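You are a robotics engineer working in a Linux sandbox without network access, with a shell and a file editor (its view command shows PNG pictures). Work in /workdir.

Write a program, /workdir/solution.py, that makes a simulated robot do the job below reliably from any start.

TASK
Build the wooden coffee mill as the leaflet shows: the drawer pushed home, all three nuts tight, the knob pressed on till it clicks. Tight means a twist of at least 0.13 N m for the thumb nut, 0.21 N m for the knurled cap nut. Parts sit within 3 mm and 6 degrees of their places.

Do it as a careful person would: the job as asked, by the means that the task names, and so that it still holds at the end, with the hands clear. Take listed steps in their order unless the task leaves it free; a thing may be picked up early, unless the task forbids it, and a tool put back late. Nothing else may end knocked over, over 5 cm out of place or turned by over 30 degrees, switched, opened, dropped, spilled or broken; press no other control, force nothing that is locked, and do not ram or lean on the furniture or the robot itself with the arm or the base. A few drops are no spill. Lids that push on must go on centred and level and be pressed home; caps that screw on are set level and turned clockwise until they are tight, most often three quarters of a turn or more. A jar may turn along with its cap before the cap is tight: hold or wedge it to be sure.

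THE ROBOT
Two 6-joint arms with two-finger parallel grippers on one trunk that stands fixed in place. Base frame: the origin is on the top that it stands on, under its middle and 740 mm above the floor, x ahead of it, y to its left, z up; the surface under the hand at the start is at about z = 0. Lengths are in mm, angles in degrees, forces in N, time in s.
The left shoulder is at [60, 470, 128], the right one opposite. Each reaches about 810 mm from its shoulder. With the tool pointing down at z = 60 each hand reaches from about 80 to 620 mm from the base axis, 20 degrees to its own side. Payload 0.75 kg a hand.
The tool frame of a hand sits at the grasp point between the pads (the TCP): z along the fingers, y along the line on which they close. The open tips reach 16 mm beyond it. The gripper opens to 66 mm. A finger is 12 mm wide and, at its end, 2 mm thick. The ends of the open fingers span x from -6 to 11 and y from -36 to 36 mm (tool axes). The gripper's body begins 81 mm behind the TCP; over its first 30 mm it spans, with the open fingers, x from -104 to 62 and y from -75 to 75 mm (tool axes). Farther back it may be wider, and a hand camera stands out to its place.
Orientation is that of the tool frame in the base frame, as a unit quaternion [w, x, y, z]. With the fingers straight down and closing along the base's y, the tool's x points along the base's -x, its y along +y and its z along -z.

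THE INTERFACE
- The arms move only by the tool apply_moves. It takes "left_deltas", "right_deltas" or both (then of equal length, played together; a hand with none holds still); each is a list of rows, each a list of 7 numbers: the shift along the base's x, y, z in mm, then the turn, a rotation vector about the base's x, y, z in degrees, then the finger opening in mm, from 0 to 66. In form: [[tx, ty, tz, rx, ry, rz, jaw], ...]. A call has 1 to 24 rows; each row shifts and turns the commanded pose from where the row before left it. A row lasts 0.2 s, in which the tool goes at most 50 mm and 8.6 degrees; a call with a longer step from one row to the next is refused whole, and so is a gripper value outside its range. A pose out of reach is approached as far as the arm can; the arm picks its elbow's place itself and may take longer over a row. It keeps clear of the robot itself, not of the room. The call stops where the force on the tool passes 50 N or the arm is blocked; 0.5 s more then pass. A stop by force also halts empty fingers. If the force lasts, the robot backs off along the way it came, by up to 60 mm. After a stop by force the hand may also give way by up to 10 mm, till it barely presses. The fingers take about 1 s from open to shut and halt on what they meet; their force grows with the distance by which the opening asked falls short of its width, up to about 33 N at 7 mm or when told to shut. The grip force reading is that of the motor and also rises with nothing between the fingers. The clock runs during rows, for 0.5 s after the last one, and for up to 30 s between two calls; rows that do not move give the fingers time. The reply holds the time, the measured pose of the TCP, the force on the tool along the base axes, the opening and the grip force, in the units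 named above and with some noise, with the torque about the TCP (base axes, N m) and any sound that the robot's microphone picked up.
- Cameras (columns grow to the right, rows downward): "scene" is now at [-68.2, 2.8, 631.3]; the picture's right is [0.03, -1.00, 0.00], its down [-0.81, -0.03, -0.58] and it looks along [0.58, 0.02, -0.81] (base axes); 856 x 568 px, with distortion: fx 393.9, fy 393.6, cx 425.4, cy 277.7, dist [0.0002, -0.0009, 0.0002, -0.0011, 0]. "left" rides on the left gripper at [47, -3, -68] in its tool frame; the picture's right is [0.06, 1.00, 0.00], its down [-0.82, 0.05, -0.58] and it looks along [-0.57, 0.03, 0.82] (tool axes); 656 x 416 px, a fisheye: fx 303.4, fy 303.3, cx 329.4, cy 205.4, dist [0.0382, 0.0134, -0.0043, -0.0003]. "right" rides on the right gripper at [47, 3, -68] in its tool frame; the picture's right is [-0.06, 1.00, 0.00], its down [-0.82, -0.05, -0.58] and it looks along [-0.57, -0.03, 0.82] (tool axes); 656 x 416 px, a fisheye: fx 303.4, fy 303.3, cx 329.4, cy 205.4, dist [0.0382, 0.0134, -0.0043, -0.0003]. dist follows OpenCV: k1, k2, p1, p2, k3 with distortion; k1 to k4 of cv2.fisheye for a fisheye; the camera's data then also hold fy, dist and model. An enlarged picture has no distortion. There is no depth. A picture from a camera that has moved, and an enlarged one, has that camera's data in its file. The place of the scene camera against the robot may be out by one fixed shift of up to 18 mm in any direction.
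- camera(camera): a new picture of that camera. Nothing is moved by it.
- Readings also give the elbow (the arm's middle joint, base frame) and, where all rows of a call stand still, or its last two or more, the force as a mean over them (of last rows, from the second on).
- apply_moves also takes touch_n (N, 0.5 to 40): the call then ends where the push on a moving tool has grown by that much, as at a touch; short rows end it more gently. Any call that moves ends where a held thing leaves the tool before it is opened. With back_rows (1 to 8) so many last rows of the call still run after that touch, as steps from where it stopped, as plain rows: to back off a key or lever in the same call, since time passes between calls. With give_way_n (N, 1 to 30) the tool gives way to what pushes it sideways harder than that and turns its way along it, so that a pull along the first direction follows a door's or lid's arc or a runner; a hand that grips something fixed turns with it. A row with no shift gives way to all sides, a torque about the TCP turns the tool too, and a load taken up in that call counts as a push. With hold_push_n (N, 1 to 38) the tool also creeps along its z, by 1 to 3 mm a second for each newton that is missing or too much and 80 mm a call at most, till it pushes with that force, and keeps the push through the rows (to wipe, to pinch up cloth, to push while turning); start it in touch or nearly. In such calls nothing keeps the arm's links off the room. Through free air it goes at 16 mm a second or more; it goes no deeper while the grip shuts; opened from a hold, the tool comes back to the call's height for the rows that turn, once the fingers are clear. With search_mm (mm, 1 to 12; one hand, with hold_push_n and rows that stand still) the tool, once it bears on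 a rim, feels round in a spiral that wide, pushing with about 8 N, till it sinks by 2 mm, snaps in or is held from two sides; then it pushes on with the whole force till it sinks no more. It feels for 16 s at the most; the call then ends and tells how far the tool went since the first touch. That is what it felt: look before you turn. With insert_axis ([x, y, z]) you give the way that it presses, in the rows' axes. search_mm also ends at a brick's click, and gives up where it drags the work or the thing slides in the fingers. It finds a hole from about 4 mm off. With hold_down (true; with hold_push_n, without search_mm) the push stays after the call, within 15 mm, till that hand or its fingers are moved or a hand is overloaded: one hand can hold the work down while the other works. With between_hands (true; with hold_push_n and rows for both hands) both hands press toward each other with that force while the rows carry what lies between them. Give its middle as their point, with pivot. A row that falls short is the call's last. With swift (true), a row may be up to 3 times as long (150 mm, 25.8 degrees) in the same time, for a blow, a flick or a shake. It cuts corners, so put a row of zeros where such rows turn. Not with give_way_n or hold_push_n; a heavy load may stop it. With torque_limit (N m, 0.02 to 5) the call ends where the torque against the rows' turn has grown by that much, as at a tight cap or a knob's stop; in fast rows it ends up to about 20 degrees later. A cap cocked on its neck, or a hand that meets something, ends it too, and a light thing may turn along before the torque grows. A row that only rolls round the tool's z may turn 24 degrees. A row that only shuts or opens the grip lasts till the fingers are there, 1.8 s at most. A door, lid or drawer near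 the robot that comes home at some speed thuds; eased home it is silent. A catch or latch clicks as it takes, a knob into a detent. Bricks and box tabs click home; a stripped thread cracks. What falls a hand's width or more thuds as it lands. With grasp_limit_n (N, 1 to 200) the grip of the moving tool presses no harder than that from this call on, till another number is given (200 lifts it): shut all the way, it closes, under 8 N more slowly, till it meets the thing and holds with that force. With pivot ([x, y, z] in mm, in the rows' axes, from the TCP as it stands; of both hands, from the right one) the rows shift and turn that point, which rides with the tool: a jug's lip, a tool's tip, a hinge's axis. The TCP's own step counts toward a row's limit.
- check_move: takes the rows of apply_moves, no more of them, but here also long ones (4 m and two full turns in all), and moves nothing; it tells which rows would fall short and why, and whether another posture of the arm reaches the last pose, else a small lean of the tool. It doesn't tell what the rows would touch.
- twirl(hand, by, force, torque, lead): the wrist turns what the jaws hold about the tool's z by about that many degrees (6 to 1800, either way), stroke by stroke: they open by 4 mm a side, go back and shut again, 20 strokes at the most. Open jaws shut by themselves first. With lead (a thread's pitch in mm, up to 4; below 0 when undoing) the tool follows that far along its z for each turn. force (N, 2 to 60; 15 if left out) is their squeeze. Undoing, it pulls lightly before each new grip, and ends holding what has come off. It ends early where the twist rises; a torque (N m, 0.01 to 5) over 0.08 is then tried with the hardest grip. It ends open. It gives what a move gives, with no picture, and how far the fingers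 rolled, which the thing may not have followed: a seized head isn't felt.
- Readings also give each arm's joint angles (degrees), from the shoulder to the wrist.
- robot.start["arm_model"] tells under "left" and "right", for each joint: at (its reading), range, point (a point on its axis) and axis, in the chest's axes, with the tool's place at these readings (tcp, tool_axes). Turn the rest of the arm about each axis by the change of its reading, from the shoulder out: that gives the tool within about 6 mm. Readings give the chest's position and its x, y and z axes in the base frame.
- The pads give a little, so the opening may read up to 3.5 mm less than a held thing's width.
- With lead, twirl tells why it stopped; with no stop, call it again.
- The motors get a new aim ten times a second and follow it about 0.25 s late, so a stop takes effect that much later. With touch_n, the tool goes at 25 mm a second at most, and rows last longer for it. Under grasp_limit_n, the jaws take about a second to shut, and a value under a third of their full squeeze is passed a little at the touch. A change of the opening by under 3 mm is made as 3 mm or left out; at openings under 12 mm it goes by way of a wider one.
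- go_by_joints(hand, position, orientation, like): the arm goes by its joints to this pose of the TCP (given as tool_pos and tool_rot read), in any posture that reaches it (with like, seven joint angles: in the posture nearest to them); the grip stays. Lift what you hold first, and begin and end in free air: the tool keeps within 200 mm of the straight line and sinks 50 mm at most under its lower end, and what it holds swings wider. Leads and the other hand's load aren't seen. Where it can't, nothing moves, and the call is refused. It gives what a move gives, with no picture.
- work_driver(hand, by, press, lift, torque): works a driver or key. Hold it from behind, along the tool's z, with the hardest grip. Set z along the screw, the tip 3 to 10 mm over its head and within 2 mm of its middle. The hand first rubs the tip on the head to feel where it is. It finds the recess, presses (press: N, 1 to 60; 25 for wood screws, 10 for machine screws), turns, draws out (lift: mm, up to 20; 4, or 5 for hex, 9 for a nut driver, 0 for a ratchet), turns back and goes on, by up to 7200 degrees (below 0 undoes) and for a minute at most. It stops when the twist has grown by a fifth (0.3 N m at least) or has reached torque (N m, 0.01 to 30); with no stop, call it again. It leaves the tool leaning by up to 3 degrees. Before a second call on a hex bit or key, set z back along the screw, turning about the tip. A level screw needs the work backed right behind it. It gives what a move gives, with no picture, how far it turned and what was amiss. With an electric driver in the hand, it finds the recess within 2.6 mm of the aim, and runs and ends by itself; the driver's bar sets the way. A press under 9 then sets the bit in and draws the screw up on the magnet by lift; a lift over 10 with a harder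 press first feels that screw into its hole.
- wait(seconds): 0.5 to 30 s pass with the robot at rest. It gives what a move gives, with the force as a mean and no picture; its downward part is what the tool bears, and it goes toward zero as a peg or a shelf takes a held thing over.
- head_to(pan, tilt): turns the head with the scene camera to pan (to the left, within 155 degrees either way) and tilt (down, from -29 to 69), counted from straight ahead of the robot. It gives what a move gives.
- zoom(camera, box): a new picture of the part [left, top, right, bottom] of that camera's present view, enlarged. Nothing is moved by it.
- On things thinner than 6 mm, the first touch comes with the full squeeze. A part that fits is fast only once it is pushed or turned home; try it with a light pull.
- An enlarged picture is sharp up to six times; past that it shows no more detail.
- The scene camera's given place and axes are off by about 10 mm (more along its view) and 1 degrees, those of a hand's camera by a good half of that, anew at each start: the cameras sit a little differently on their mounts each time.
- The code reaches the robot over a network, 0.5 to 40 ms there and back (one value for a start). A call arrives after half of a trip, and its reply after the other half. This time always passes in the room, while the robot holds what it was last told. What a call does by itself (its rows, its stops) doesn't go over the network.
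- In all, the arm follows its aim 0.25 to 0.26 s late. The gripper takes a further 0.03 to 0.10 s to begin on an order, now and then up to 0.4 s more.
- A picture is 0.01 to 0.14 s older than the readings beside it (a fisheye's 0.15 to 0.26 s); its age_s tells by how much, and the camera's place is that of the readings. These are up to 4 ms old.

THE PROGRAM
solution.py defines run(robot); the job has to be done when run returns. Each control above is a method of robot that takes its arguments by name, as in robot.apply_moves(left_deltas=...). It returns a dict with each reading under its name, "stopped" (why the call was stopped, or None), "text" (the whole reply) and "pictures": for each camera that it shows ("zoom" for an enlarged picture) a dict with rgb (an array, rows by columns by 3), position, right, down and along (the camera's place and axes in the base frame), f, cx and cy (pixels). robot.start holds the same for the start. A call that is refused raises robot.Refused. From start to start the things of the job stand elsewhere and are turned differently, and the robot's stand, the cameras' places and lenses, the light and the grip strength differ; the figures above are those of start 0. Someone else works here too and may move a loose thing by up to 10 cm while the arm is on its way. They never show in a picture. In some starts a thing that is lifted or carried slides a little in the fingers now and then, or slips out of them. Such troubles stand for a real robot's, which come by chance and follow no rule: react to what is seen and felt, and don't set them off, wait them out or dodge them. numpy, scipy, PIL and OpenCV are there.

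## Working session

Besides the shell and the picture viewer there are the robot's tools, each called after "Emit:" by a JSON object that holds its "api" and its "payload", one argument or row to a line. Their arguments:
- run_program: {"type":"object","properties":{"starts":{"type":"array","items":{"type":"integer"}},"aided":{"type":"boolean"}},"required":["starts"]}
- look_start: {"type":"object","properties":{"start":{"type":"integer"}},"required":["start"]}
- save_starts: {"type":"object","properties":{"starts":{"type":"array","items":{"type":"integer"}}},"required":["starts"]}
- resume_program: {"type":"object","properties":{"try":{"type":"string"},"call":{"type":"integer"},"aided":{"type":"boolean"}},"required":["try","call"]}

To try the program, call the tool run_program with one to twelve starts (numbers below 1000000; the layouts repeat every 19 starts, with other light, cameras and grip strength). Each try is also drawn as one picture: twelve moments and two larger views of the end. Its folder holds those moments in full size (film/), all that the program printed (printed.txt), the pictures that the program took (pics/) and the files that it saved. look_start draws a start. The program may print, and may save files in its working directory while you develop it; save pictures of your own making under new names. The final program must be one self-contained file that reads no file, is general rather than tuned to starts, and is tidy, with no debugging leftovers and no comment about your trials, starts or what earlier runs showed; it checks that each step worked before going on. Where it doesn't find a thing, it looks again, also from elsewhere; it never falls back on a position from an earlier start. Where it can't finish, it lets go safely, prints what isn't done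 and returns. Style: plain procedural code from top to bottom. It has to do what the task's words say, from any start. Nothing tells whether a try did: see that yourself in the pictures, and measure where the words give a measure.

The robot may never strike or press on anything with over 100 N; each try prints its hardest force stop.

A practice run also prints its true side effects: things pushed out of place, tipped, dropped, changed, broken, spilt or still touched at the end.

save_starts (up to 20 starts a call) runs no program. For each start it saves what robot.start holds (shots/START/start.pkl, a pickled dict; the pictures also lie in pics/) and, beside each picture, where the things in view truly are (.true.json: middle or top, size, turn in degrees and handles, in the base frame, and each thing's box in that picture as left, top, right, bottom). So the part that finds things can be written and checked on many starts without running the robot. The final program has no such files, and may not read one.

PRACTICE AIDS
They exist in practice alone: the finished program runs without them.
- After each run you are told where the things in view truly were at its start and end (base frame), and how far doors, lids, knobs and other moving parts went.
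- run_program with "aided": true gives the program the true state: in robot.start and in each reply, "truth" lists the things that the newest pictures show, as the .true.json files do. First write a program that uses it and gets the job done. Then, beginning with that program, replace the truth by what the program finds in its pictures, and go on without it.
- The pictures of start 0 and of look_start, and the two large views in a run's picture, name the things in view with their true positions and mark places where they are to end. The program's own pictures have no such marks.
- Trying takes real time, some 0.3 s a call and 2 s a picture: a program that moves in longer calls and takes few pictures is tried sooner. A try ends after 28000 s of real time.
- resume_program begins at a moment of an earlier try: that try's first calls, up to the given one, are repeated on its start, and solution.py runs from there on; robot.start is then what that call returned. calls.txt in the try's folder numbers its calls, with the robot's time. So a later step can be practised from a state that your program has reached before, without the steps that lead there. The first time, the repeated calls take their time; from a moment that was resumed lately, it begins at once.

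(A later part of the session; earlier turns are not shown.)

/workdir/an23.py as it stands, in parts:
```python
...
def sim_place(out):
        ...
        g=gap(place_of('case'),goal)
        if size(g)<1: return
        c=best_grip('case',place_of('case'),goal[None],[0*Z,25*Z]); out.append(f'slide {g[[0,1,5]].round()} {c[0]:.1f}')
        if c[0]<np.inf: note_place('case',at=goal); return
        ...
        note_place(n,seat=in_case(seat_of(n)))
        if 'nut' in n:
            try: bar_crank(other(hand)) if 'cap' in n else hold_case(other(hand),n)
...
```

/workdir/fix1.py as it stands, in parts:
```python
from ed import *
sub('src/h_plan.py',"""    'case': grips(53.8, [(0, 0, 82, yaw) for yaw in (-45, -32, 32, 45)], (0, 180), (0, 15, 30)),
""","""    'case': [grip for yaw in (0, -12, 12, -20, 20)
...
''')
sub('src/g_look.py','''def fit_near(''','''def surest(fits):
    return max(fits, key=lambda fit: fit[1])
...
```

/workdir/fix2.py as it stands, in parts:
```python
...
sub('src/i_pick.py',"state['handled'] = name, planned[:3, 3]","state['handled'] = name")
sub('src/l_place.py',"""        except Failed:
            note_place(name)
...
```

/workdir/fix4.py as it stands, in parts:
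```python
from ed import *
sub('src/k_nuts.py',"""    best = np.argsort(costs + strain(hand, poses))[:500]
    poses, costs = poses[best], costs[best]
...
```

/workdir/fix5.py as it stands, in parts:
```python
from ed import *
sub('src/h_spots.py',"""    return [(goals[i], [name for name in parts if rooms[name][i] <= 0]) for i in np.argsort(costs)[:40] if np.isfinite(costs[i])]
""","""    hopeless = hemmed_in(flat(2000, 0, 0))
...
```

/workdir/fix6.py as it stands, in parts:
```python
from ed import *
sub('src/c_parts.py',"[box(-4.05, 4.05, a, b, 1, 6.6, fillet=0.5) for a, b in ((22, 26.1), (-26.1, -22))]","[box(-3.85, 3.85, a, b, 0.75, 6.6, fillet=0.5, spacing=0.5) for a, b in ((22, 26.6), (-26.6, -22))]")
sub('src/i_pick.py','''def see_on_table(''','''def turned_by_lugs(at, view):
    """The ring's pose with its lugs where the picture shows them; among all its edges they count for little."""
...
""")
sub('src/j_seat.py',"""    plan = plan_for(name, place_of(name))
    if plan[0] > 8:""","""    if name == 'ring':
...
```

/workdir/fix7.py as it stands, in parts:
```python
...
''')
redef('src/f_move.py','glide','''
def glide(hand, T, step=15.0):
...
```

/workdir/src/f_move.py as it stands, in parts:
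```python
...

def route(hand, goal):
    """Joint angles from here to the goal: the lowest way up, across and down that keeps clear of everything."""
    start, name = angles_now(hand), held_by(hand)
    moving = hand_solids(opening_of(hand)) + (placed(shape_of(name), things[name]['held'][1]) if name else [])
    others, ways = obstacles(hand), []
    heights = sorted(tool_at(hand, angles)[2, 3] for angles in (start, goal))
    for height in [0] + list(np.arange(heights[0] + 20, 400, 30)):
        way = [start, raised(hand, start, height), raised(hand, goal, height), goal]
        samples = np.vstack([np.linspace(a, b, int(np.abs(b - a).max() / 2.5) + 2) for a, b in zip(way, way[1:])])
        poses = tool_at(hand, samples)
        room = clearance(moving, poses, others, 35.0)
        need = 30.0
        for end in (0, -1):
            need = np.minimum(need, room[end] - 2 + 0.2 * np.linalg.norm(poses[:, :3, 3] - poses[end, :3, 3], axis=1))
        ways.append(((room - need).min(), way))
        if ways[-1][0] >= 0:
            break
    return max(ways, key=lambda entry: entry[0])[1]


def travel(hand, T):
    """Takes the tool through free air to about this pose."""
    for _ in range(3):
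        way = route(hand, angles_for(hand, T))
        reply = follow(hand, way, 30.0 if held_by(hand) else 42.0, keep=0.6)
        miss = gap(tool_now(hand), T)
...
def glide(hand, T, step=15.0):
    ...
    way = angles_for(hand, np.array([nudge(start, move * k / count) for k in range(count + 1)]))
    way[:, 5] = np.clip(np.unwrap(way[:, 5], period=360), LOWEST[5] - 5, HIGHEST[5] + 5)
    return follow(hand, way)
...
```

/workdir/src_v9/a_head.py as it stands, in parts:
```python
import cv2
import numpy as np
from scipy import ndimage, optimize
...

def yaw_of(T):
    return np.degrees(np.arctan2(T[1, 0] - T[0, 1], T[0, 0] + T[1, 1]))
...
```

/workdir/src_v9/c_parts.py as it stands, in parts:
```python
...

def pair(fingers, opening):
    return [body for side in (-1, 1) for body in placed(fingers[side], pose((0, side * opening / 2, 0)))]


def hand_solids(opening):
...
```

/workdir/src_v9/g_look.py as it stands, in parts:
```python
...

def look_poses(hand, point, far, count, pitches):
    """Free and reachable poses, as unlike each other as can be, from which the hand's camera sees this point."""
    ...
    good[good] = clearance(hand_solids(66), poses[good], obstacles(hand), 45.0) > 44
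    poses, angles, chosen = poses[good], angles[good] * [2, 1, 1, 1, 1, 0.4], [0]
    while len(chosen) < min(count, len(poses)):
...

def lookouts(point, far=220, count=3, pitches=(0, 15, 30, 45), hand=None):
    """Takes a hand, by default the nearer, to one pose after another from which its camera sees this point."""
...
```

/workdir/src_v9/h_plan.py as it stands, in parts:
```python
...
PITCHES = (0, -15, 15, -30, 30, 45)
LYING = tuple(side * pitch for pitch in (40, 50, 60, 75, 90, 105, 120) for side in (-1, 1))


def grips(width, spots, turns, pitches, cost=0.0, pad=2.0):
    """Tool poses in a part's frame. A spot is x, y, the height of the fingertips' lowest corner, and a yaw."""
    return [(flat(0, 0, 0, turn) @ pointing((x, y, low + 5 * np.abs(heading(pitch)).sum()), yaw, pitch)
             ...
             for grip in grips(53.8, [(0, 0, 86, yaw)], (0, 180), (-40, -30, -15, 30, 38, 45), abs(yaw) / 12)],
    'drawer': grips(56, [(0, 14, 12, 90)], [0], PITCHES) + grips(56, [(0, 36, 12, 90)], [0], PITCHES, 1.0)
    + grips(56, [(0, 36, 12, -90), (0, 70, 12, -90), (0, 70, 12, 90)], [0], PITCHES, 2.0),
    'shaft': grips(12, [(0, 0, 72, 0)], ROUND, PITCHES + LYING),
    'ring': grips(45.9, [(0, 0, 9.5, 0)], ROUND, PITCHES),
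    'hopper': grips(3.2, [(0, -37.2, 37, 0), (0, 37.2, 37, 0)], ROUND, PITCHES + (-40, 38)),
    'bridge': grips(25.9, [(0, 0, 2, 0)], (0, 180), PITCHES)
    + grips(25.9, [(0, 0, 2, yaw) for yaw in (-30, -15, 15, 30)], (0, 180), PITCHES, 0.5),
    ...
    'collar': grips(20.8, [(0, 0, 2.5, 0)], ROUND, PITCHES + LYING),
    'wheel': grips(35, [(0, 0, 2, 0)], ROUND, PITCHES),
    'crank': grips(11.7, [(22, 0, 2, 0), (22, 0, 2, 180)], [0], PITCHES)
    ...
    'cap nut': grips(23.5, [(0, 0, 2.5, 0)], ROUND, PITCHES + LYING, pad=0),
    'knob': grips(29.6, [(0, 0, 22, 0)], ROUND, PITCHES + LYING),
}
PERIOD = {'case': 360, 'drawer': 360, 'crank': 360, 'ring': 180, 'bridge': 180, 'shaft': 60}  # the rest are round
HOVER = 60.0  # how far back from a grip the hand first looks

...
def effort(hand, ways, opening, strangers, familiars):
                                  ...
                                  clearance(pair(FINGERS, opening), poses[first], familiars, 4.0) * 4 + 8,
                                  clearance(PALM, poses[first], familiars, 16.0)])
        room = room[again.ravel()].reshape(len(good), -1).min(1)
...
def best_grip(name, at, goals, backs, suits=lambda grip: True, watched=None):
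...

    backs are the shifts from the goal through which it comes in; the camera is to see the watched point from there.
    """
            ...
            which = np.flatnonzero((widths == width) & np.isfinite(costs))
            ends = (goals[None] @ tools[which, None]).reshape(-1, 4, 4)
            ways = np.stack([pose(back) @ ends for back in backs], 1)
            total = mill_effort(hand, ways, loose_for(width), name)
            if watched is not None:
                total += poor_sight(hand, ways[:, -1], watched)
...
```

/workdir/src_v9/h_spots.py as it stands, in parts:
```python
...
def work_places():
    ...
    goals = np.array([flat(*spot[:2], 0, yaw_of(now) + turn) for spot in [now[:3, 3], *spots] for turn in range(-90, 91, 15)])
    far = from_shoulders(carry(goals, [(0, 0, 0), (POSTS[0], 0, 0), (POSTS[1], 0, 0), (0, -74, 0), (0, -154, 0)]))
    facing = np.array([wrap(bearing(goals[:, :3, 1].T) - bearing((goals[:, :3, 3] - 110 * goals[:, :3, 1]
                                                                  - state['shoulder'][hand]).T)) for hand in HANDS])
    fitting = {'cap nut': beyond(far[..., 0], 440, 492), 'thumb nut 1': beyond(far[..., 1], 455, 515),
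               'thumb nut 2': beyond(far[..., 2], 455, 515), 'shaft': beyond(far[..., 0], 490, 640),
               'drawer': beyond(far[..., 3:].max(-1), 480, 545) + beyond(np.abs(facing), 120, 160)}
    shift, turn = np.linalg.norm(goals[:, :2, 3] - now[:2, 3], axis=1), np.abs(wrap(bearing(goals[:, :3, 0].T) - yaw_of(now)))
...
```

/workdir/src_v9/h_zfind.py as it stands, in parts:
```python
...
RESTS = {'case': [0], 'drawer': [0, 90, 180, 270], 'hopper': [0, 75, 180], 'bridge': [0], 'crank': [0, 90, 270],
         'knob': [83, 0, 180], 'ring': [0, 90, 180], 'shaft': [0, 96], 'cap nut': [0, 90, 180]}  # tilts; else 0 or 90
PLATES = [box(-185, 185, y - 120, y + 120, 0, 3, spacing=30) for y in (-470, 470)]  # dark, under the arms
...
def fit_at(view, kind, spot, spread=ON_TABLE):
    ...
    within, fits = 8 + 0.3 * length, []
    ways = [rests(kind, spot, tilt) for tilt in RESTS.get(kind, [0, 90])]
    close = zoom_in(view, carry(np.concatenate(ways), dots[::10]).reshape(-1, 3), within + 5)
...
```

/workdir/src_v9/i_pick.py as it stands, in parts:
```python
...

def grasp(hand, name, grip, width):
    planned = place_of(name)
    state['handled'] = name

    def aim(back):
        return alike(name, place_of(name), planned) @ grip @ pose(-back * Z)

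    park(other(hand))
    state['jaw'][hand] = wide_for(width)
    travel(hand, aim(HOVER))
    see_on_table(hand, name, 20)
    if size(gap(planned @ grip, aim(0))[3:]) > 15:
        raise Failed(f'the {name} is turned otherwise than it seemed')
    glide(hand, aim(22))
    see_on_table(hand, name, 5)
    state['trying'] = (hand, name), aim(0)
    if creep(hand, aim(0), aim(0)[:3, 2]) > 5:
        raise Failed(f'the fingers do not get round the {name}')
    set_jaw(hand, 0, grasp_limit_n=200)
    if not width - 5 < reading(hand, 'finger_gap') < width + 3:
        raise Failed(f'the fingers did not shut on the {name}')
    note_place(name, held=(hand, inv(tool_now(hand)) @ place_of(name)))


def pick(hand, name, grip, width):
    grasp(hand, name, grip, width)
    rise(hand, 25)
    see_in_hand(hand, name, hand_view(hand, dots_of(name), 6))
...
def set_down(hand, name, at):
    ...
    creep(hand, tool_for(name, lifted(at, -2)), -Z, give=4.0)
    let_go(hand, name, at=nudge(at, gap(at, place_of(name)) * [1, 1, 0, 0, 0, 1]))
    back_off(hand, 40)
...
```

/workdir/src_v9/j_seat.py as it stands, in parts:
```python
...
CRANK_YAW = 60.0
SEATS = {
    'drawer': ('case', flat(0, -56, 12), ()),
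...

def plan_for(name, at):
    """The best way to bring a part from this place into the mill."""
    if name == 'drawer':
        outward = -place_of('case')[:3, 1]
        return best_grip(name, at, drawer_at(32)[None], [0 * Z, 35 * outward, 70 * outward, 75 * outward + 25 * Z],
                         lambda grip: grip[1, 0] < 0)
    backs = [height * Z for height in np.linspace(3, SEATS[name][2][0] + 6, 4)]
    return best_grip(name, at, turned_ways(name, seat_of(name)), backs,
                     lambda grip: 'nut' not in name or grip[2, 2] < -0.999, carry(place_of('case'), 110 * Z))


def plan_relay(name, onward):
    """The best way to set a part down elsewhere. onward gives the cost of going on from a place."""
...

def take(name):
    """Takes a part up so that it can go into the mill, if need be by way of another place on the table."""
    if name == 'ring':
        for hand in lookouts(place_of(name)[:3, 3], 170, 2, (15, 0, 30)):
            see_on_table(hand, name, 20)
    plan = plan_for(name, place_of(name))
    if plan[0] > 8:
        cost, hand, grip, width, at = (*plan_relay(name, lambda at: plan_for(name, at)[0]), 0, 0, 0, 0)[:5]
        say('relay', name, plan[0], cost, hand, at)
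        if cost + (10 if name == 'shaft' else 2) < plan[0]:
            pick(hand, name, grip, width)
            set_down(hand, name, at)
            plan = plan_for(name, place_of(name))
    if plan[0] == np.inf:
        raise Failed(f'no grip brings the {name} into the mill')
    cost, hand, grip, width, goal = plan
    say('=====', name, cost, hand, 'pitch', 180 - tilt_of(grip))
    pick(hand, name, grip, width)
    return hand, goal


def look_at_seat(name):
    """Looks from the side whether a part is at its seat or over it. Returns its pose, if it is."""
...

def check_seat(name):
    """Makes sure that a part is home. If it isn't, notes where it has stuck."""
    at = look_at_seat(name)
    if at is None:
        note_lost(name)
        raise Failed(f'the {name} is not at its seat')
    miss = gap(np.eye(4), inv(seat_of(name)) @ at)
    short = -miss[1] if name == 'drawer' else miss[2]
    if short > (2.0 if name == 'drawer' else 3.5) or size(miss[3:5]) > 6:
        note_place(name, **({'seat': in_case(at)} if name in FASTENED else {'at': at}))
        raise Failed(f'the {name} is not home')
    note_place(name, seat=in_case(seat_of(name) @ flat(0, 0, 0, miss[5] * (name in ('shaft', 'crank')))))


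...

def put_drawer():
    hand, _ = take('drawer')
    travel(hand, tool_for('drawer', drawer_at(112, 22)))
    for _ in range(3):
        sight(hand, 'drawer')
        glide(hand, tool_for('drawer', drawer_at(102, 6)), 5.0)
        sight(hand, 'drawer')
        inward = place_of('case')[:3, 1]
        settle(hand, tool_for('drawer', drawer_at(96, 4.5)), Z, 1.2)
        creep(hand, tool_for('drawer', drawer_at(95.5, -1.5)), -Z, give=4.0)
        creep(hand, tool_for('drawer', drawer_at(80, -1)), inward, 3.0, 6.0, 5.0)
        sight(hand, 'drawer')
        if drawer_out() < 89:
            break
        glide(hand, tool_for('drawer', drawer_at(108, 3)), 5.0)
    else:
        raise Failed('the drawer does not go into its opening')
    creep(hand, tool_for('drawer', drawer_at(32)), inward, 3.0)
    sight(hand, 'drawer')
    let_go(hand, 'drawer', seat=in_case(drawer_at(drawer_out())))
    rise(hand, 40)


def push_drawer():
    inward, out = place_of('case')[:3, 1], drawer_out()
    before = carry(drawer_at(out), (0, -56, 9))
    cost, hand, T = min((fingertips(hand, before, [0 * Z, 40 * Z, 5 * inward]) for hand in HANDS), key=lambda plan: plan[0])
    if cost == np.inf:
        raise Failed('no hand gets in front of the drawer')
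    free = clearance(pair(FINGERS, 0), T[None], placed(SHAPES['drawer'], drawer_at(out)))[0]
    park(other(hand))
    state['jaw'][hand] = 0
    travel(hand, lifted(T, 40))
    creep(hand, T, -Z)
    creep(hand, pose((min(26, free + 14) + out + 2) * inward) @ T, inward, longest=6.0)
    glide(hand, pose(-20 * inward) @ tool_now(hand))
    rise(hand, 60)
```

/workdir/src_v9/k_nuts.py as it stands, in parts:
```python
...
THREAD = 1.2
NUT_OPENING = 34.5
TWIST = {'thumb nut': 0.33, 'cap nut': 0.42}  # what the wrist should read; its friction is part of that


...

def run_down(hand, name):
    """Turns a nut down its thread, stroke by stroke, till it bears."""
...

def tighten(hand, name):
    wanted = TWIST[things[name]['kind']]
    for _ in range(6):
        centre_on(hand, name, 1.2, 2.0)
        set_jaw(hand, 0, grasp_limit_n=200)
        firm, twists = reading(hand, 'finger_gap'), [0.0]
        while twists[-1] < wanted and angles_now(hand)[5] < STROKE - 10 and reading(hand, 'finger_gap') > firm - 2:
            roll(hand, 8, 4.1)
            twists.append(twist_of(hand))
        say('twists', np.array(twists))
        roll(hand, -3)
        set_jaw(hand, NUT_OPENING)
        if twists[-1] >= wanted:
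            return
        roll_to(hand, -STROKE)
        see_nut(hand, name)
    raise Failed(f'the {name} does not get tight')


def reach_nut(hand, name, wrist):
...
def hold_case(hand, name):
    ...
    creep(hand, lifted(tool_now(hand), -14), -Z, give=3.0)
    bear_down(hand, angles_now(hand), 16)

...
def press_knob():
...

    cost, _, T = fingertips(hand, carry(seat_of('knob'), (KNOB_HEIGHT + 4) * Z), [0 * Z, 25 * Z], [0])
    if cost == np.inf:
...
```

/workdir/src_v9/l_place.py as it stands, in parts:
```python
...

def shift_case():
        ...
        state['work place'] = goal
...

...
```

```bash
cd /workdir && cat > fix8.py <<'E'
from ed import *
sub('src/f_move.py',"LOWEST[5] - 5, HIGHEST[5] + 5","LOWEST[5] - 4, HIGHEST[5] + 4")
# forearm
sub('src/c_parts.py',"\n\n\ndef pair(","""
FOREARM = [lathe([(0, z), (34, z), (34, z + 35), (34, z + 70), (0, z + 70)], spacing=12) for z in (-90, -160, -230)]


def pair(""")
redef('src/f_move.py','raised','''
def forearm_room(hand, poses, others, enough):
    """How far the forearm stays from the others, for each pose of the tool."""
    angles, wrists = angles_for(hand, poses), poses @ pose(-state['links'][2] * Z)
    wrists[:, :3, :3] = euler('ZY', (angles[:, 0], angles[:, 1] + angles[:, 2]))
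    return clearance(FOREARM, wrists, others, enough)


def raised(hand, angles, height, radius=np.inf):
    """The same pose at least this high, drawn in toward the shoulder as far as that needs, and to within the radius."""
    T = tool_at(hand, angles)
    T[2, 3] = max(T[2, 3], height)
    inward = unit((state['shoulder'][hand] - T[:3, 3]) * [1, 1, 0])
    T[:3, 3] += max(stretch(angles) - radius, 0) * inward
    while angles_for(hand, T)[2] < min(angles[2], 35) - 1:
        T[:3, 3] += 5 * inward
    found = angles_for(hand, T)
    found[5] = angles[5] + wrap(found[5] - angles[5])
    return np.clip(found, np.minimum(LOWEST, angles), np.maximum(HIGHEST, angles))
''')
redef('src/f_move.py','route','''
def route(hand, goal):
    """Joint angles from here to the goal: the lowest way up, across and down that keeps clear of everything."""
    start, name = angles_now(hand), held_by(hand)
    moving = hand_solids(opening_of(hand)) + (placed(shape_of(name), things[name]['held'][1]) if name else [])
    others, ways = obstacles(hand), []
    lowest = min(tool_at(hand, angles)[2, 3] for angles in (start, goal))
    for radius, height in itertools.product((np.inf, 320, 240), (0, *np.arange(lowest + 20, 400, 30))):
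        way = [start, raised(hand, start, height), raised(hand, start, height, radius),
               raised(hand, goal, height, radius), raised(hand, goal, height), goal]
        way = way[:1] + [b for a, b in zip(way, way[1:]) if size(b - a) > 0.01 or b is goal]
        samples = np.vstack([np.linspace(a, b, int(np.abs(b - a).max() / 2.5) + 2) for a, b in zip(way, way[1:])])
        poses = tool_at(hand, samples)
        room = np.minimum(clearance(moving, poses, others, 35.0), forearm_room(hand, poses, others, 35.0))
        need = 30.0
        for end in (0, -1):
            need = np.minimum(need, room[end] - 2 + 0.2 * np.linalg.norm(poses[:, :3, 3] - poses[end, :3, 3], axis=1))
        if (room >= need).all():
            return way
        if (room > np.minimum(need - 5, 3)).all():
            ways.append(((room - need).min(), way))
    if not ways:
        raise Failed(f'the {hand} arm finds no way')
    return max(ways, key=lambda entry: entry[0])[1]
''')
sub('src/a_head.py',"import cv2\n","import itertools\n\nimport cv2\n")
sub('src/h_plan.py',"""clearance(PALM, poses[first], familiars, 16.0)])""","""clearance(PALM, poses[first], familiars, 16.0),
                                  forearm_room(hand, poses[first], strangers + familiars, 16.0)])""")
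# lookouts
sub('src/g_look.py',"def look_poses(hand, point, far, count, pitches):","def look_poses(hand, point, far, count, pitches, suits):")
sub('src/g_look.py',"""    poses, angles, chosen = poses[good]""","""    good &= forearm_room(hand, poses, obstacles(hand), 30.0) > 29
    good[good] = [suits(eye) for eye in (poses[good] @ state['mount'][hand])[:, :3, 3]]
    poses, angles, chosen = poses[good]""")
redef('src/g_look.py','lookouts','''
def lookouts(point, far=220, count=3, pitches=(0, 15, 30, 45), hand=None, suits=lambda eye: True):
    """Takes a hand, by default the nearer, to one pose after another from which its camera sees this point."""
    for hand in [hand] if hand else [nearer_hand(point), other(nearer_hand(point))]:
        park(other(hand))
        for T in look_poses(hand, point, far, count, pitches, suits):
            try:
                travel(hand, T)
            except Failed:
                continue
            if state['jaw'][hand] < 66:
                set_jaw(hand, 66)
            yield hand
            count -= 1
        if not count:
            return
''')
# grips
sub('src/h_plan.py',"for pitch in (40, 50, 60, 75, 90, 105, 120) for side in (-1, 1))","""for pitch in (40, 50, 60, 75, 90, 105, 120) for side in (-1, 1))
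UPENDED = tuple(side * pitch for pitch in (130, 140, 150, 175) for side in (-1, 1))""")
sub('src/h_plan.py',"grips(56, [(0, 14, 12, 90)], [0], PITCHES) +","grips(56, [(0, 14, 12, 90)], [0], PITCHES + (8, 22, 38)) +")
sub('src/h_plan.py',"""ROUND, PITCHES),
    'hopper': grips(3.2, [(0, -37.2, 37, 0), (0, 37.2, 37, 0)], ROUND, PITCHES + (-40, 38)),""","""ROUND, PITCHES + LYING)
    + grips(45.9, [(0, 0, 3, yaw) for yaw in range(45, 136, 15)], (0, 180), UPENDED),
    'hopper': grips(3.2, [(0, -37.2, 37, 0), (0, 37.2, 37, 0)], ROUND, PITCHES + (-50, -40, 38, 55))
    + grips(3.4, [(0, -29.1, 0, 0), (0, 29.1, 0, 0)], ROUND, UPENDED),""")
sub('src/h_plan.py',"grips(35, [(0, 0, 2, 0)], ROUND, PITCHES),","grips(35, [(0, 0, 2, 0)], ROUND, PITCHES) + grips(35, [(0, 0, -0.5, 0)], ROUND, LYING, 1.0),")
sub('src/h_plan.py',"grips(29.6, [(0, 0, 22, 0)], ROUND, PITCHES + LYING),","grips(29.6, [(0, 0, 22, 0)], ROUND, PITCHES + LYING + UPENDED),")
sub('src/h_plan.py',"backs are the shifts from the goal through which it comes in; the camera is to see the watched point from there.",
 "backs are the steps from the goal through which it comes in; the camera is to see the watched point from the last.")
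sub('src/h_plan.py',"""            ends = (goals[None] @ tools[which, None]).reshape(-1, 4, 4)
            ways = np.stack([pose(back) @ ends for back in backs], 1)
""","""            ways = np.array(backs) @ (goals[None] @ tools[which, None]).reshape(-1, 1, 4, 4)
""")
sub('src/a_head.py',"def yaw_of(T):",'''def lifts(*heights):
    return [pose(height * Z) for height in heights]


def yaw_of(T):''')
redef('src/j_seat.py','plan_for','''
def plan_for(name, at):
    """The best way to bring a part from this place into the mill."""
    if name == 'drawer':
        goal = drawer_at(HALF_IN)
        return best_grip(name, at, goal[None], [drawer_at(*step) @ inv(goal) for step in DRAWER_WAY],
                         lambda grip: grip[1, 0] < 0)
    return best_grip(name, at, turned_ways(name, seat_of(name)), lifts(*np.linspace(3, SEATS[name][2][0] + 6, 4)),
                     lambda grip: 'nut' not in name or grip[2, 2] < -0.999, carry(place_of('case'), 110 * Z))
''')
sub('src/j_seat.py',"SEATS = {","""HALF_IN = 42.0  # how far out the drawer still is when the fingers have to let go of it
DRAWER_WAY = ((HALF_IN, 0), (70, 0), (102, 0), (112, 22))  # how far out and how high it is as it comes in
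SEATS = {""")
redef('src/j_seat.py','plan_relay','''
def ways_to_rest(name, spot):
    """Sets of poses in which to leave a part at a spot: upright, or on its side unless it is upright now."""
    at, kind = place_of(name), things[name]['kind']
    sets = [turned_ways(name, flat(*spot, yaw_of(at) + turn)) for turn in range(0, PERIOD.get(kind, 1), 60)]
    if tilt_of(at) > 135:
        at = rests(kind, spot, min(RESTS.get(kind, [90]), key=lambda tilt: abs(tilt - 90)))[0]
    if tilt_of(at) > 60:
        sets += [np.array(spun(nudge(at, [*(spot - at[:3, 3])[:2], 0, 0, 0, turn]), ROUND)) for turn in range(0, 360, 60)]
    return sets


def plan_relay(name, onward):
    """The best way to set a part down elsewhere. onward gives the cost of going on from a place."""
    at = place_of(name)
    spots, tight = free_spots(name)
    far = from_shoulders(spots)
    giver = from_shoulders(at[:3, 3]).argmin()
    plans = [(np.inf,)]
    for taker in np.argsort(from_shoulders(seat_of(name)[:3, 3] if name == 'drawer' else state['work place'][:3, 3])):
        costs = (tight + np.linalg.norm(spots - at[:3, 3], axis=1) / 400 + beyond(far[giver], 480, 645)
                 + beyond(far[taker], 470, 555) + beyond(-far.min(0), -260, -180))
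        for _ in range(3):
            spot = spots[costs.argmin()]
            if costs.min() >= min(plan[0] for plan in plans) - 2:
                break
            for goals in ways_to_rest(name, spot):
                cost, *plan = best_grip(name, at, goals, lifts(3, 30, 60))
                if cost + costs.min() < min(plan[0] for plan in plans):
                    plans.append((cost + costs.min() + onward(plan[-1]), *plan))
            costs[np.linalg.norm(spots - spot, axis=1) < 60] = np.inf
    return min(plans, key=lambda plan: plan[0])


def relay(name, hand, grip, width, goal):
    pick(hand, name, grip, width)
    set_down(hand, name, goal)
''')
redef('src/j_seat.py','take','''
def take(name):
    """Takes a part up so that it can go into the mill, if need be by way of other places on the table."""
    for relays_left in (3, 2, 1, 0):
        if name == 'ring':
            for hand in lookouts(place_of(name)[:3, 3], 170, 2, (15, 0, 30)):
                see_on_table(hand, name, 20)
        cost, *plan = plan_for(name, place_of(name))
        if cost <= 8 or not relays_left:
            break
        detour, *first = plan_relay(name, lambda at: min(plan_for(name, at)[0], 60 + tilt_of(at) / 3))
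        say('relay', name, cost, detour, first[:1], first and first[-1][:3, 3], first and tilt_of(first[-1]))
        if detour + (10 if name == 'shaft' else 2) >= cost:
            break
        relay(name, *first)
    if cost == np.inf:
        raise Failed(f'no grip brings the {name} into the mill')
    hand, grip, width, goal = plan
    say('=====', name, cost, hand, 'pitch', 180 - tilt_of(grip))
    pick(hand, name, grip, width)
    return hand, goal
''')
redef('src/j_seat.py','look_at_seat','''
def is_home(name, at):
    miss = gap(np.eye(4), inv(seat_of(name)) @ at)
    return (-miss[1] < 2.0 if name == 'drawer' else miss[2] < 3.5) and size(miss[3:5]) < 6


def look_at_seat(name):
    """Looks from the side whether a part is at its seat or over it. Returns its pose, if it is."""
    seat, dots = in_case(seat_of(name)), carry(seat_of(name), all_dots(shape_of(name)))
    yaws = FACETS.get(things[name]['kind'], {'shaft': range(-30, 30, 10), 'crank': range(-9, 10, 3)}.get(name, [0]))
    shifts = np.arange(0, 90, 1.5)[:, None] * -Y if name == 'drawer' else np.arange(0, 22, 1.5)[:, None] * Z
    spread = (0.7, 3, 0.7, 1, 1, 1) if name == 'drawer' else (0.7, 0.7, 3, 3, 3, 10)
    point = carry(seat_of(name), (0, -15, 30)) if name == 'drawer' else dots[dots[:, 2] > dots[:, 2].max() - 20].mean(0)

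    def in_sight(eye):
        return (~hidden(all_but(name), dots[::len(dots) // 150 + 1], eye)).mean()

    most = max(in_sight(point + 130 * (heading(side) + Z)) for side in ROUND[::3])
    fits = [(None, ENOUGH)]
    for hand in lookouts(point, 180, 4, (36, 24, 12, 0), suits=lambda eye: in_sight(eye) >= 0.6 * most):
        close = hand_view(hand, dots, 22)
        see_mill([hand_view(hand), close], 15)
        poses = [place_of('case') @ pose(shift) @ T for shift in shifts for T in spun(seat, yaws)]
        at, share = fit_among(shape_of(name), poses, close, 0.8, spread, all_but(name))
        say('SEAT', name, round(share, 2), gap(np.eye(4), inv(seat_of(name)) @ at))
        if share > SURE or share > ENOUGH and is_home(name, at):
            return at
        fits.append((at, share))
    return surest(fits)[0]
''')
redef('src/j_seat.py','check_seat','''
def check_seat(name):
    """Makes sure that a part is home. If it isn't, notes where it has stuck."""
    at = look_at_seat(name)
    if at is None:
        note_lost(name)
        raise Failed(f'the {name} is not at its seat')
    if not is_home(name, at):
        note_place(name, **({'seat': in_case(at)} if name in FASTENED else {'at': at}))
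        raise Failed(f'the {name} is not home')
    turn = yaw_of(inv(seat_of(name)) @ at) * (name in ('shaft', 'crank'))
    note_place(name, seat=in_case(seat_of(name) @ flat(0, 0, 0, turn)))
''')
redef('src/j_seat.py','fingertips','''
def fingertips(point, pitches):
    """Poses with the shut fingertips at this point."""
    return np.array([pointing(point, yaw, pitch) @ pose(-TIP) for yaw in ROUND for pitch in pitches])


def easiest(hand, poses, backs, *but):
    """The easiest of these poses for the shut hand, coming in through these steps back: its cost, the hand, the pose."""
    costs = mill_effort(hand, np.array(backs) @ poses[:, None], 0.0, *but)
    return costs.min(), hand, poses[costs.argmin()]
''')
redef('src/j_seat.py','put_drawer','''
def put_drawer():
    """Sets the drawer's far end on the sill before the opening, and slides it in as far as the fingers allow."""
    def aim(out, height):
        return tool_for('drawer', drawer_at(out, height))

    hand, _ = take('drawer')
    travel(hand, aim(*DRAWER_WAY[-1]))
    sight(hand, 'drawer')
    for _ in range(3):
        glide(hand, aim(102, 6), 5.0)
        sight(hand, 'drawer')
        settle(hand, aim(96, 4.5), Z, 1.2)
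        creep(hand, aim(95.5, -0.7), -Z, give=4.0)
        for out in (80, HALF_IN):
            creep(hand, aim(out, 0.2), place_of('case')[:3, 1], 3.0, 8.0, 16.0)
            sight(hand, 'drawer')
            say('rel', gap(np.eye(4), inv(seat_of('drawer')) @ place_of('drawer')))
            if drawer_out() > out + 10:
                break
        else:
            let_go(hand, 'drawer', seat=in_case(drawer_at(drawer_out())))
            return back_off(hand, 45)
        creep(hand, aim(106, 1), -place_of('case')[:3, 1], 4.0, 20.0, 25.0)
    raise Failed('the drawer does not go into its opening')
''')
redef('src/j_seat.py','push_drawer','''
def push_drawer():
    """Pushes the drawer home by its knob, with the shut fingers."""
    inward, poses = place_of('case')[:3, 1], fingertips(carry(drawer_at(0), (0, -55, 16)), PITCHES)
    for _ in range(5):
        poses[:, :3, 3] += clearance(pair(FINGERS, 0), poses, placed(SHAPES['drawer'], drawer_at(0)))[:, None] * inward
    before = pose(-(drawer_out() + 10) * inward)
    backs = [np.eye(4), before, lifted(before, 40)]
    cost, hand, T = min((easiest(hand, poses, backs, 'drawer') for hand in HANDS), key=lambda plan: plan[0])
    if cost == np.inf:
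        raise Failed('no hand gets in front of the drawer')
    say('push', cost, hand, 180 - tilt_of(T))
    park(other(hand))
    state['jaw'][hand] = 0
    travel(hand, lifted(before, 40) @ T)
    creep(hand, before @ T, -Z, 2.0)
    creep(hand, pose(5 * inward) @ T, inward, longest=8.0, give=16.0)
    rise(hand, 15, -inward)
    back_off(hand, 50)
''')
sub('src/k_nuts.py',"cost, _, T = fingertips(hand, carry(seat_of('knob'), (KNOB_HEIGHT + 4) * Z), [0 * Z, 25 * Z], [0])",
 "cost, _, T = easiest(hand, fingertips(carry(seat_of('knob'), (KNOB_HEIGHT + 4) * Z), [0]), lifts(0, 25))")
# grasp
redef('src/i_pick.py','grasp','''
def grasp(hand, name, grip, width):
    planned, dots = place_of(name), carry(inv(grip), all_dots(shape_of(name)))
    near = np.clip(TIP[2] - dots[np.abs(dots[:, 0]) < 10, 2].min() + 11, 22, 36)  # where the tips are still clear of it
    state.update(handled=name, trying=((hand, name), planned @ grip))

    def aim(back):
        return alike(name, place_of(name), planned) @ grip @ pose(-back * Z)

    park(other(hand))
    state['jaw'][hand] = wide_for(width)
    travel(hand, aim(HOVER))
    see_on_table(hand, name, 20)
    if size(gap(planned @ grip, aim(0))[3:]) > 15:
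        raise Failed(f'the {name} is turned otherwise than it seemed')
    glide(hand, aim(near))
    see_on_table(hand, name, 5)
    if size(carry(inv(aim(0)), tool_now(hand)[:3, 3])[:2]) > 3:
        settle(hand, aim(near - 3), aim(0)[:3, 2], 2.0)
    if creep(hand, aim(0), aim(0)[:3, 2]) > 5:
        raise Failed(f'the fingers do not get round the {name}')
    set_jaw(hand, 0, grasp_limit_n=200)
    if not width - 5 < reading(hand, 'finger_gap') < width + 3:
        raise Failed(f'the fingers did not shut on the {name}')
    note_place(name, held=(hand, inv(tool_now(hand)) @ place_of(name)))
    del state['trying']
''')
# case
redef('src/l_place.py','shift_case','''
def shift_case():
    """Slides the case to a handier place, after moving the parts that are in the way. False if there is none."""
    for goal, blockers in work_places():
        state['work place'] = goal
        for name in blockers:
            cost, *plan = plan_relay(name, lambda at: 0)
            say('aside', name, cost, plan[:1])
            if cost < np.inf:
                relay(name, *plan)
        now = place_of('case')
        step = gap(now, goal)
        if size(step[[0, 1, 5]]) < 2:
            break
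        backs = lifts(25) + [nudge(now, share * step) @ inv(goal) for share in np.linspace(0, 1, 9)]
        cost, *plan = best_grip('case', now, goal[None], backs)
        say('slide', goal[:2, 3], yaw_of(goal), 'from', place_of('case')[:2, 3], yaw_of(place_of('case')), cost, plan[:1])
        if cost < np.inf:
            slide_case(*plan)
            say('slid', gap(goal, place_of('case')), 'pitch', 180 - tilt_of(plan[1]))
            return True
    return False
''')
sub('src/l_place.py',"attempt == 6","attempt == 8")
sub('src/h_spots.py',"""    far = from_shoulders(carry(goals, [(0, 0, 0), (POSTS[0], 0, 0), (POSTS[1], 0, 0), (0, -74, 0), (0, -154, 0)]))
    facing = np.array([wrap(bearing(goals[:, :3, 1].T) - bearing((goals[:, :3, 3] - 110 * goals[:, :3, 1]
                                                                  - state['shoulder'][hand]).T)) for hand in HANDS])
""","""    far = from_shoulders(carry(goals, [(0, 0, 0), (POSTS[0], 0, 0), (POSTS[1], 0, 0)]))
    ways = np.array([[in_case(drawer_at(*step)) @ grip for step in DRAWER_WAY]
                     for grip, _, cost in GRIPS['drawer'] if not cost and grip[1, 2] > 0.2])
""")
sub('src/h_spots.py',"'drawer': beyond(far[..., 3:].max(-1), 480, 545) + beyond(np.abs(facing), 120, 160)}",
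 "'drawer': np.array([strain(hand, goals[:, None, None] @ ways).max(2).min(1) for hand in HANDS])}")
# nuts
redef('src/k_nuts.py','run_down','''
def grip_nut(hand, name, force):
    set_jaw(hand, 0, grasp_limit_n=force)
    if reading(hand, 'finger_gap') < 17:
        raise Failed(f'the fingers did not shut on the {name}')


def roll_back(hand, name):
    """Rolls the open fingers back round the nut, after a look that they are still centred on it."""
    see_nut(hand, name)
    centre_on(hand, name, 2.5)
    roll_to(hand, -STROKE)


def run_down(hand, name):
    """Turns a nut down its thread, stroke by stroke, till it bears."""
    for _ in range(14):
        if state['jaw'][hand]:
            centre_on(hand, name, 2.0)
            grip_nut(hand, name, 15)
        before, height = angles_now(hand)[5], height_of(name)
        stopped = roll_to(hand, STROKE, step=23.5 if height > 2 else 12, torque_limit=0.1)['stopped']
        if stopped and name != 'cap nut':
            bear_down(other(hand), angles_now(other(hand)), HOLD)
        set_jaw(hand, NUT_OPENING)
        note_place(name, seat=in_case(lifted(seat_of(name), max(0, height - THREAD * (angles_now(hand)[5] - before) / 360))))
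        roll_back(hand, name)
        if stopped and height_of(name) < 4.5:
            return
    raise Failed(f'the {name} does not run down its thread')
''')
redef('src/k_nuts.py','tighten','''
def tighten(hand, name):
    wanted = TWIST[things[name]['kind']]
    for _ in range(6):
        see_nut(hand, name)
        centre_on(hand, name, 1.2, 2.0)
        grip_nut(hand, name, 200)
        firm, twists = reading(hand, 'finger_gap'), [0.0]
        while twists[-1] < wanted and angles_now(hand)[5] < STROKE - 10 and reading(hand, 'finger_gap') > firm - 2:
            roll(hand, 8, 4.1)
            twists.append(twist_of(hand))
        say('twists', (100 * np.array(twists)).round())
        roll(hand, -3)
        set_jaw(hand, NUT_OPENING)
        if twists[-1] >= wanted:
            return
        roll_back(hand, name)
    raise Failed(f'the {name} does not get tight')
''')
sub('src/k_nuts.py',"NUT_OPENING = 34.5\n","NUT_OPENING = 34.5\nHOLD = 16.0  # newtons with which the other hand holds the case down\n")
sub('src/k_nuts.py',"bear_down(hand, angles_now(hand), 16)","bear_down(hand, angles_now(hand), HOLD)")
sub('an23.py',"if size(g)<1: return\n        c=best_grip('case',place_of('case'),goal[None],[0*Z,25*Z])","if size(g[[0,1,5]])<2: return\n        c=best_grip('case',place_of('case'),goal[None],lifts(25)+[nudge(place_of('case'),s*g)@inv(goal) for s in np.linspace(0,1,9)])")
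sub('an23.py',"        if 'nut' in n:","""        if n=='drawer':
            note_place(n,seat=in_case(drawer_at(45)))
            try: push_drawer()
            except Stop: o+=f' P{SAID[-1][1]:.1f}/{SAID[-1][3]:.0f}'
            except Failed: o+=' PUSH-FAILS'
            note_place(n,seat=in_case(seat_of(n)))
        if 'nut' in n:""")
E
python3 fix8.py && ./build.sh exp/debug.py exp/full.py && python3 chk.py && (python3 an23.py 0 1 2 3 4 5 6 7 8 9 > o1.txt 2>&1 & python3 an23.py 10 11 12 13 14 15 16 17 18 > o2.txt 2>&1; wait; cat o1.txt o2.txt | sed 's/  */ /g')
```

```text
2547 solution.py
unused ['finger_solids', 'finger_screen', 'Image', 'begin', 'restore', 'again']
0 11s [538. 420.] slide [-212. 24. -30.] 1.4| P0.0/0|thumb nut 1 inf R3.7 H3.0|thumb nut 2 inf R1.4 H7.8| H6.3|knob 7.6
1 16s [518. 460.] aside bridge 3.9|aside wheel 0.5|slide [-106. 7. 45.] 3.7| P0.0/0| H2.9|thumb nut 2 inf R4.0 H3.1| H6.3|knob 10.5 R5.3
2 17s [437. 623.] aside collar 0.5|slide [-53. 101. 90.] 6.1| P0.0/0| H2.9| H3.0|crank 11.1 R3.8|cap nut inf R2.3 H6.3|knob 8.7 R5.9
3 15s [442. 555.] aside crank 1.3|slide [-33. 35. 90.] 4.7| P0.0/0| H2.8| H3.0|cap nut inf R4.2 H6.3|knob 6.0
4 12s [547. 432.] aside knob 0.4|slide [ -88. -158. 45.] 5.4| P0.0/0|thumb nut 1 inf R1.5 H3.9|thumb nut 2 inf R4.9 H3.1| H6.3
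5 13s [451. 536.] slide [-43. 23. 90.] 4.5| P0.0/0| H2.8| H3.0|cap nut inf R5.3 H6.3|knob 6.6
6 10s [445. 629.] slide [ 5. 26. 60.] 0.9| P0.0/0|thumb nut 1 inf R1.9 H3.0| H2.9|wheel 7.6|cap nut inf R0.9 H6.3|knob 6.9
7 12s [565. 454.] slide [-95. -16. 30.] 3.1| P0.0/0|ring 7.1| H2.9|thumb nut 2 inf R4.3 H3.1|cap nut inf R1.4 H6.3|knob 7.1
8 13s [307. 635.] aside knob 2.6|slide [80. 34. -0.] 1.6| P0.0/0|hopper 7.6|bridge 7.5| H8.8|thumb nut 2 inf R2.0 H3.1| H6.3|knob 7.3
9 13s [514. 456.] aside crank 1.3|aside knob 0.4|slide [-212. -81. -90.] 5.9|drawer inf R3.6 P0.0/0|thumb nut 1 inf R5.3 H3.0| H3.0| H6.3|knob 7.0
10 13s [511. 453.] slide [-28. 17. -15.] 0.7| P0.0/0|thumb nut 1 inf R4.5 H3.0| H3.0| H6.3|knob 6.7
11 16s [442. 529.] aside knob 2.4|slide [-39. -1. -15.] 0.6|drawer inf R6.9 P0.0/0| H3.1|thumb nut 2 inf R1.4 H3.5|cap nut inf R5.4 H6.3|knob 6.1
12 16s [446. 532.] slide [-60. 4. 75.] 1.8| P0.0/0| H2.9| H3.3|cap nut inf R7.8 H6.3
13 9s [670. 409.] aside wheel 0.6|slide [-36. -14. -15.] 0.6| P0.0/0|thumb nut 1 inf R0.4 H3.8| H3.3| H6.3|knob 7.3
14 19s [432. 558.] aside wheel 1.6|slide [ 0. 0. 75.] 0.6| P0.0/0|thumb nut 1 inf R1.6 H2.8| H3.0|cap nut inf R5.0 H6.3|knob 10.6 R4.9
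15 18s [536. 451.] aside ring 1.0|aside collar 0.3|slide [-24. 1. 30.] 1.3| P0.0/0|thumb nut 1 inf R1.4 H3.8|thumb nut 2 inf R4.6 H3.1| H6.3|knob 10.4 R5.1
16 13s [493. 464.] aside cap nut 0.3|slide [-205. -58. -75.] 4.7| P0.0/0|thumb nut 1 inf R2.9 H3.0|thumb nut 2 inf R0.9 H2.9| H6.3|knob 7.0
17 12s [523. 434.] aside crank 0.4|slide [-195. -20. 15.] 4.2| P0.0/0|thumb nut 1 inf R2.8 H3.0| H3.0| H6.3
18 16s [425. 637.] slide [ 0. 110. 60.] 6.5| P0.0/0| H3.0| H2.9|crank inf R2.2|cap nut inf R0.7 H6.3|knob 8.0 R5.7
```

```bash
cd /workdir && cat > t.py <<'E'
exec(open('cp.py').read())
for r,n in (('32_5',111),('32_6',103)):
    at_cp(r,n); t=time.time(); print(r,plan_for('drawer',place_of('drawer'))[0],plan_relay('drawer',lambda at:plan_for('drawer',at)[0])[0]); g,b=next(work_places()); print(gap(place_of('case'),g),b,time.time()-t)
at_cp('32_14',208); state['reading']=[c[3] for c in logof('32_14')['calls'] if c[0]==202][0]
c,h,g,w,goal=plan_for('drawer',place_of('drawer')); t=time.time(); print(c,h,place_of('drawer')[:3,3]); W=route(h,angles_for(h,place_of('drawer')@g@pose(-60*Z))); print(np.array(W).round(),time.time()-t)
at_cp('32_9',343)
def chain(name):
  for k in range(4):
    t=time.time(); c=plan_for(name,place_of(name))[0]; print('  ',name,place_of(name)[:3,3],'tilt %.0f cost %.1f'%(tilt_of(place_of(name)),c),end=' ')
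    if c<=8: print(); break
    p=plan_relay(name,lambda at: min(plan_for(name, at)[0], 60 + tilt_of(at) / 3)); print('relay %.1f'%p[0],'%.0fs'%(time.time()-t))
    if p[0]+2>=c: break
    note_place(name,at=p[-1])
chain('ring')
for name,tilt in (('ring',180),('hopper',75),('hopper',180),('knob',180),('wheel',90),('cap nut',90),('collar',90)):
    at_cp('32_9',343); note_place('ring',near=0); note_place(name,at=rests(things[name]['kind'],np.array([330,200,0]),tilt)[0]); chain(name)
E
python3 t.py
```

```text
32_5 inf 10.736883438144236
[ 0.    0.    0.54 -0.22 -0.17 -0.  ] [] 5.996938467025757
32_6 0.45390455411976127 0.7413852457717853
[ 0.    0.    0.74 -0.45  0.1   0.  ] [] 5.704241037368774
2.644354737750761 right [ -45.   -116.9    -2.79]
[[ -0. -14. 105.   3.  77.  -1.]
 [109.  11. 109.  -5.  62. 122.]
 [109.  21.  95.  -5.  66. 121.]
 [109.  21.  95.  -5.  66. 121.]] 0.13349628448486328
   ring [344.54 451.72  23.5 ] tilt 90 cost inf relay 11.9 3s
   ring [315.   90.   23.5] tilt 90 cost 10.1 relay 9.4 5s
   ring [330.  200.   18.9] tilt 180 cost inf relay inf 4s
   hopper [354.85 200.    29.89] tilt 75 cost 5.2 
   hopper [330.  200.   49.3] tilt 180 cost inf relay inf 8s
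   knob [329.99 200.03  38.2 ] tilt 180 cost inf relay inf 6s
   wheel [334.5  200.    17.94] tilt 90 cost 9.6 relay 9.0 5s
   cap nut [339.65 200.    12.1 ] tilt 90 cost inf relay 91.9 2s
   cap nut [285.  135.   12.1] tilt 90 cost inf relay 90.0 1s
   cap nut [285.  135.   12.1] tilt 90 cost inf relay 90.0 1s
   cap nut [285.  135.   12.1] tilt 90 cost inf relay 90.0 1s
   collar [336.5  200.02  10.39] tilt 90 cost 12.9 relay 8.5 4s
   collar [345.    90.    10.39] tilt 90 cost 5.7 
```

```bash
cd /workdir && cat > fix9.py <<'E'
from ed import *
redef('src/h_zfind.py','rests','''
def on_spot(kind, poses, spot):
    """The poses shifted so that a thing of this kind touches the table, with its middle over the spot."""
    poses = np.array(poses)
    dots = carry(poses, all_dots(SHAPES[kind]))
    poses[:, :2, 3] += spot[:2] - (dots.min(1) + dots.max(1))[:, :2] / 2
    poses[:, 2, 3] -= dots[..., 2].min(1)
    return poses


def rests(kind, spot, tilt):
    """The poses in which a thing of this kind rests on the spot at this tilt."""
    T = pose(turn=tilt * (X if kind == 'crank' else -Y))
    length = size(np.ptp(carry(T, all_dots(SHAPES[kind])), axis=0)[:2])
    yaws = FACETS.get(kind, [0])
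    if tilt % 180 or kind in PERIOD:
        yaws = np.arange(0, 360 if tilt % 180 else PERIOD[kind], np.clip(800 / length, 5, 20))
    return on_spot(kind, [flat(0, 0, 0, yaw) @ T for yaw in yaws], spot)


def come_to_rest(name, at):
    """How a thing lies after it has been let go in this pose."""
    kind, tilt = things[name]['kind'], tilt_of(at)
    fall = min((rest - tilt for rest in RESTS[kind]), key=abs)
    dots = carry(at, all_dots(SHAPES[kind]))
    return on_spot(kind, [pose(turn=fall * unit(np.cross(Z, at[:3, 2]))) @ at], (dots.min(0) + dots.max(0)) / 2)[0]
''')
sub('src/h_zfind.py',"""'cap nut': [0, 90, 180]}  # tilts; else 0 or 90""","""'cap nut': [0, 90, 180], 'thumb nut': [0, 90],
         'collar': [0, 90], 'wheel': [0, 90], 'block': [0, 90]}  # the tilts at which things can lie""")
sub('src/h_zfind.py',"RESTS.get(kind, [0, 90])","RESTS[kind]")
redef('src/j_seat.py','ways_to_rest','''
def ways_to_rest(name, spot):
    """Sets of poses in which to let go of a part at a spot. One that isn't upright may drop the last degrees."""
    kind, tilt = things[name]['kind'], tilt_of(place_of(name))

    def tipped(yaws, tilts):
        return on_spot(kind, euler('ZYZ', np.meshgrid(yaws, tilts, ROUND), 4).reshape(-1, 4, 4), spot)

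    if tilt < 45:
        return [turned_ways(name, on_spot(kind, [flat(0, 0, 0, yaw_of(place_of(name)) + turn)], spot)[0])
                for turn in range(0, PERIOD.get(kind, 1), 60)]
    return ([tipped(ROUND, [0] if kind == 'shaft' else [0, 14])]
            + [tipped([yaw - 15, yaw + 15], [tilt] if tilt < 135 else [90, 102]) for yaw in range(0, 360, 60)])
''')
sub('src/j_seat.py',"euler('ZYZ', np.meshgrid(yaws, tilts, ROUND), 4).reshape(-1, 4, 4)","[T for yaw in yaws for a in tilts for T in spun(flat(0, 0, 0, yaw) @ pose(turn=a * Y), ROUND)]")
sub('src/j_seat.py',"onward(plan[-1])","onward(come_to_rest(name, plan[-1]))")
sub('src/h_plan.py',"""            total = mill_effort(hand, ways, loose_for(width), name)
""","""            total = np.where(np.abs(ways[:, 0, 2, 1]) > LEVEL, np.inf, 0)
            total[total == 0] = mill_effort(hand, ways[total == 0], loose_for(width), name)
""")
sub('src/h_plan.py',"> 0.14)","> LEVEL)")
sub('src/h_plan.py',"HOVER = 60.0","LEVEL = 0.14  # how much the line on which the fingers close may slope\nHOVER = 60.0")
sub('src/i_pick.py',"at=nudge(at, gap(at, place_of(name)) * [1, 1, 0, 0, 0, 1]))","at=come_to_rest(name, place_of(name)))")
redef('src/l_place.py','put_aside','''
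def put_aside(hand, name):
    """Sets a held part down on a free spot nearby, upright if the grip allows that."""
    at, kind = place_of(name), things[name]['kind']
    spots, costs = free_spots(name)
    costs += np.linalg.norm(spots - at[:3, 3], axis=1) / 300 + beyond(from_shoulders(spots)[HANDS.index(hand)], 450, 600)
    costs += beyond(-from_shoulders(spots).min(0), -260, -180)
    goals = on_spot(kind, [pointing(0 * Z, yaw, pitch) @ things[name]['held'][1]
                           for yaw in ROUND for pitch in range(-60, 61, 2)], spots[costs.argmin()])
    tilts = np.array([tilt_of(T) for T in goals])
    costs = tilts / 15 + np.abs(tilts[:, None] - RESTS[kind]).min(1) / (0.5 if kind == 'shaft' else 4)
    ways = np.array(lifts(3)) @ tool_for(name, goals)[:, None]
    costs += np.minimum(mill_effort(hand, ways, loose_for(reading(hand, 'finger_gap'))), 500)
    set_down(hand, name, goals[costs.argmin()])
''')
E
python3 fix9.py && ./build.sh exp/debug.py exp/full.py && python3 chk.py; cat > an32.py <<'E'
exec(open('cp.py').read())
at_cp('32_14',208); print(clearance(hand_solids(66),tool_now('right')[None],ROBOT,100.))
def chain(name):
  for k in range(4):
    t=time.time(); c=plan_for(name,place_of(name)); print('  ',name,place_of(name)[:3,3],'tilt %.0f cost %.1f'%(tilt_of(place_of(name)),c[0]),c[0]<99 and round(180-tilt_of(c[2])),end=' '); c=c[0]
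    if c<=8: print(); break
    p=plan_relay(name,lambda at: min(plan_for(name, at)[0], 60 + tilt_of(at) / 3)); print('relay %.1f'%p[0],p[0]<999 and round(tilt_of(p[-1])),'%.0fs'%(time.time()-t))
    if p[0]+(10 if name=='shaft' else 2)>=c: break
    note_place(name,at=come_to_rest(name,p[-1]))
for name,tilt in (('ring',180),('hopper',75),('hopper',180),('knob',180),('wheel',90),('cap nut',90),('thumb nut 1',90),('collar',90),('shaft',96)):
    at_cp('32_9',343); note_place('ring',near=0); note_place(name,at=rests(things[name]['kind'],np.array([330,200,0]),tilt)[0]); chain(name)
E
python3 an32.py
```

```text
2569 solution.py
unused ['finger_solids', 'finger_screen', 'Image', 'begin', 'restore', 'again']
[-9.92]
   ring [330.  200.   18.9] tilt 180 cost inf False relay inf False 4s
   hopper [354.85 200.    29.89] tilt 75 cost 5.2 30 
   hopper [330.  200.   49.3] tilt 180 cost inf False relay 9.9 102 10s
   hopper [320.18 305.56  29.88] tilt 75 cost 5.2 30 
   knob [329.99 200.03  38.2 ] tilt 180 cost inf False relay 15.2 102 8s
   knob [242.91 144.62  12.21] tilt 83 cost 5.3 45 
   wheel [334.5  200.    17.94] tilt 90 cost 9.6 60 relay 8.9 90 6s
   cap nut [339.65 200.    12.1 ] tilt 90 cost inf False relay 11.8 14 3s
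   cap nut [315. -45.   0.] tilt 0 cost 0.0 0 
   thumb nut 1 [336.55 200.    11.5 ] tilt 90 cost inf False relay 93.3 90 2s
   thumb nut 1 [295.37 139.63  11.5 ] tilt 90 cost inf False relay 6.6 14 2s
   thumb nut 1 [315. -45.   0.] tilt 0 cost 0.0 0 
   collar [336.5  200.02  10.39] tilt 90 cost 12.9 75 relay 8.3 90 4s
   collar [349.57  94.6   10.39] tilt 90 cost 5.3 50 
   shaft [385.04 200.03  15.62] tilt 96 cost inf False relay inf False 1s
```

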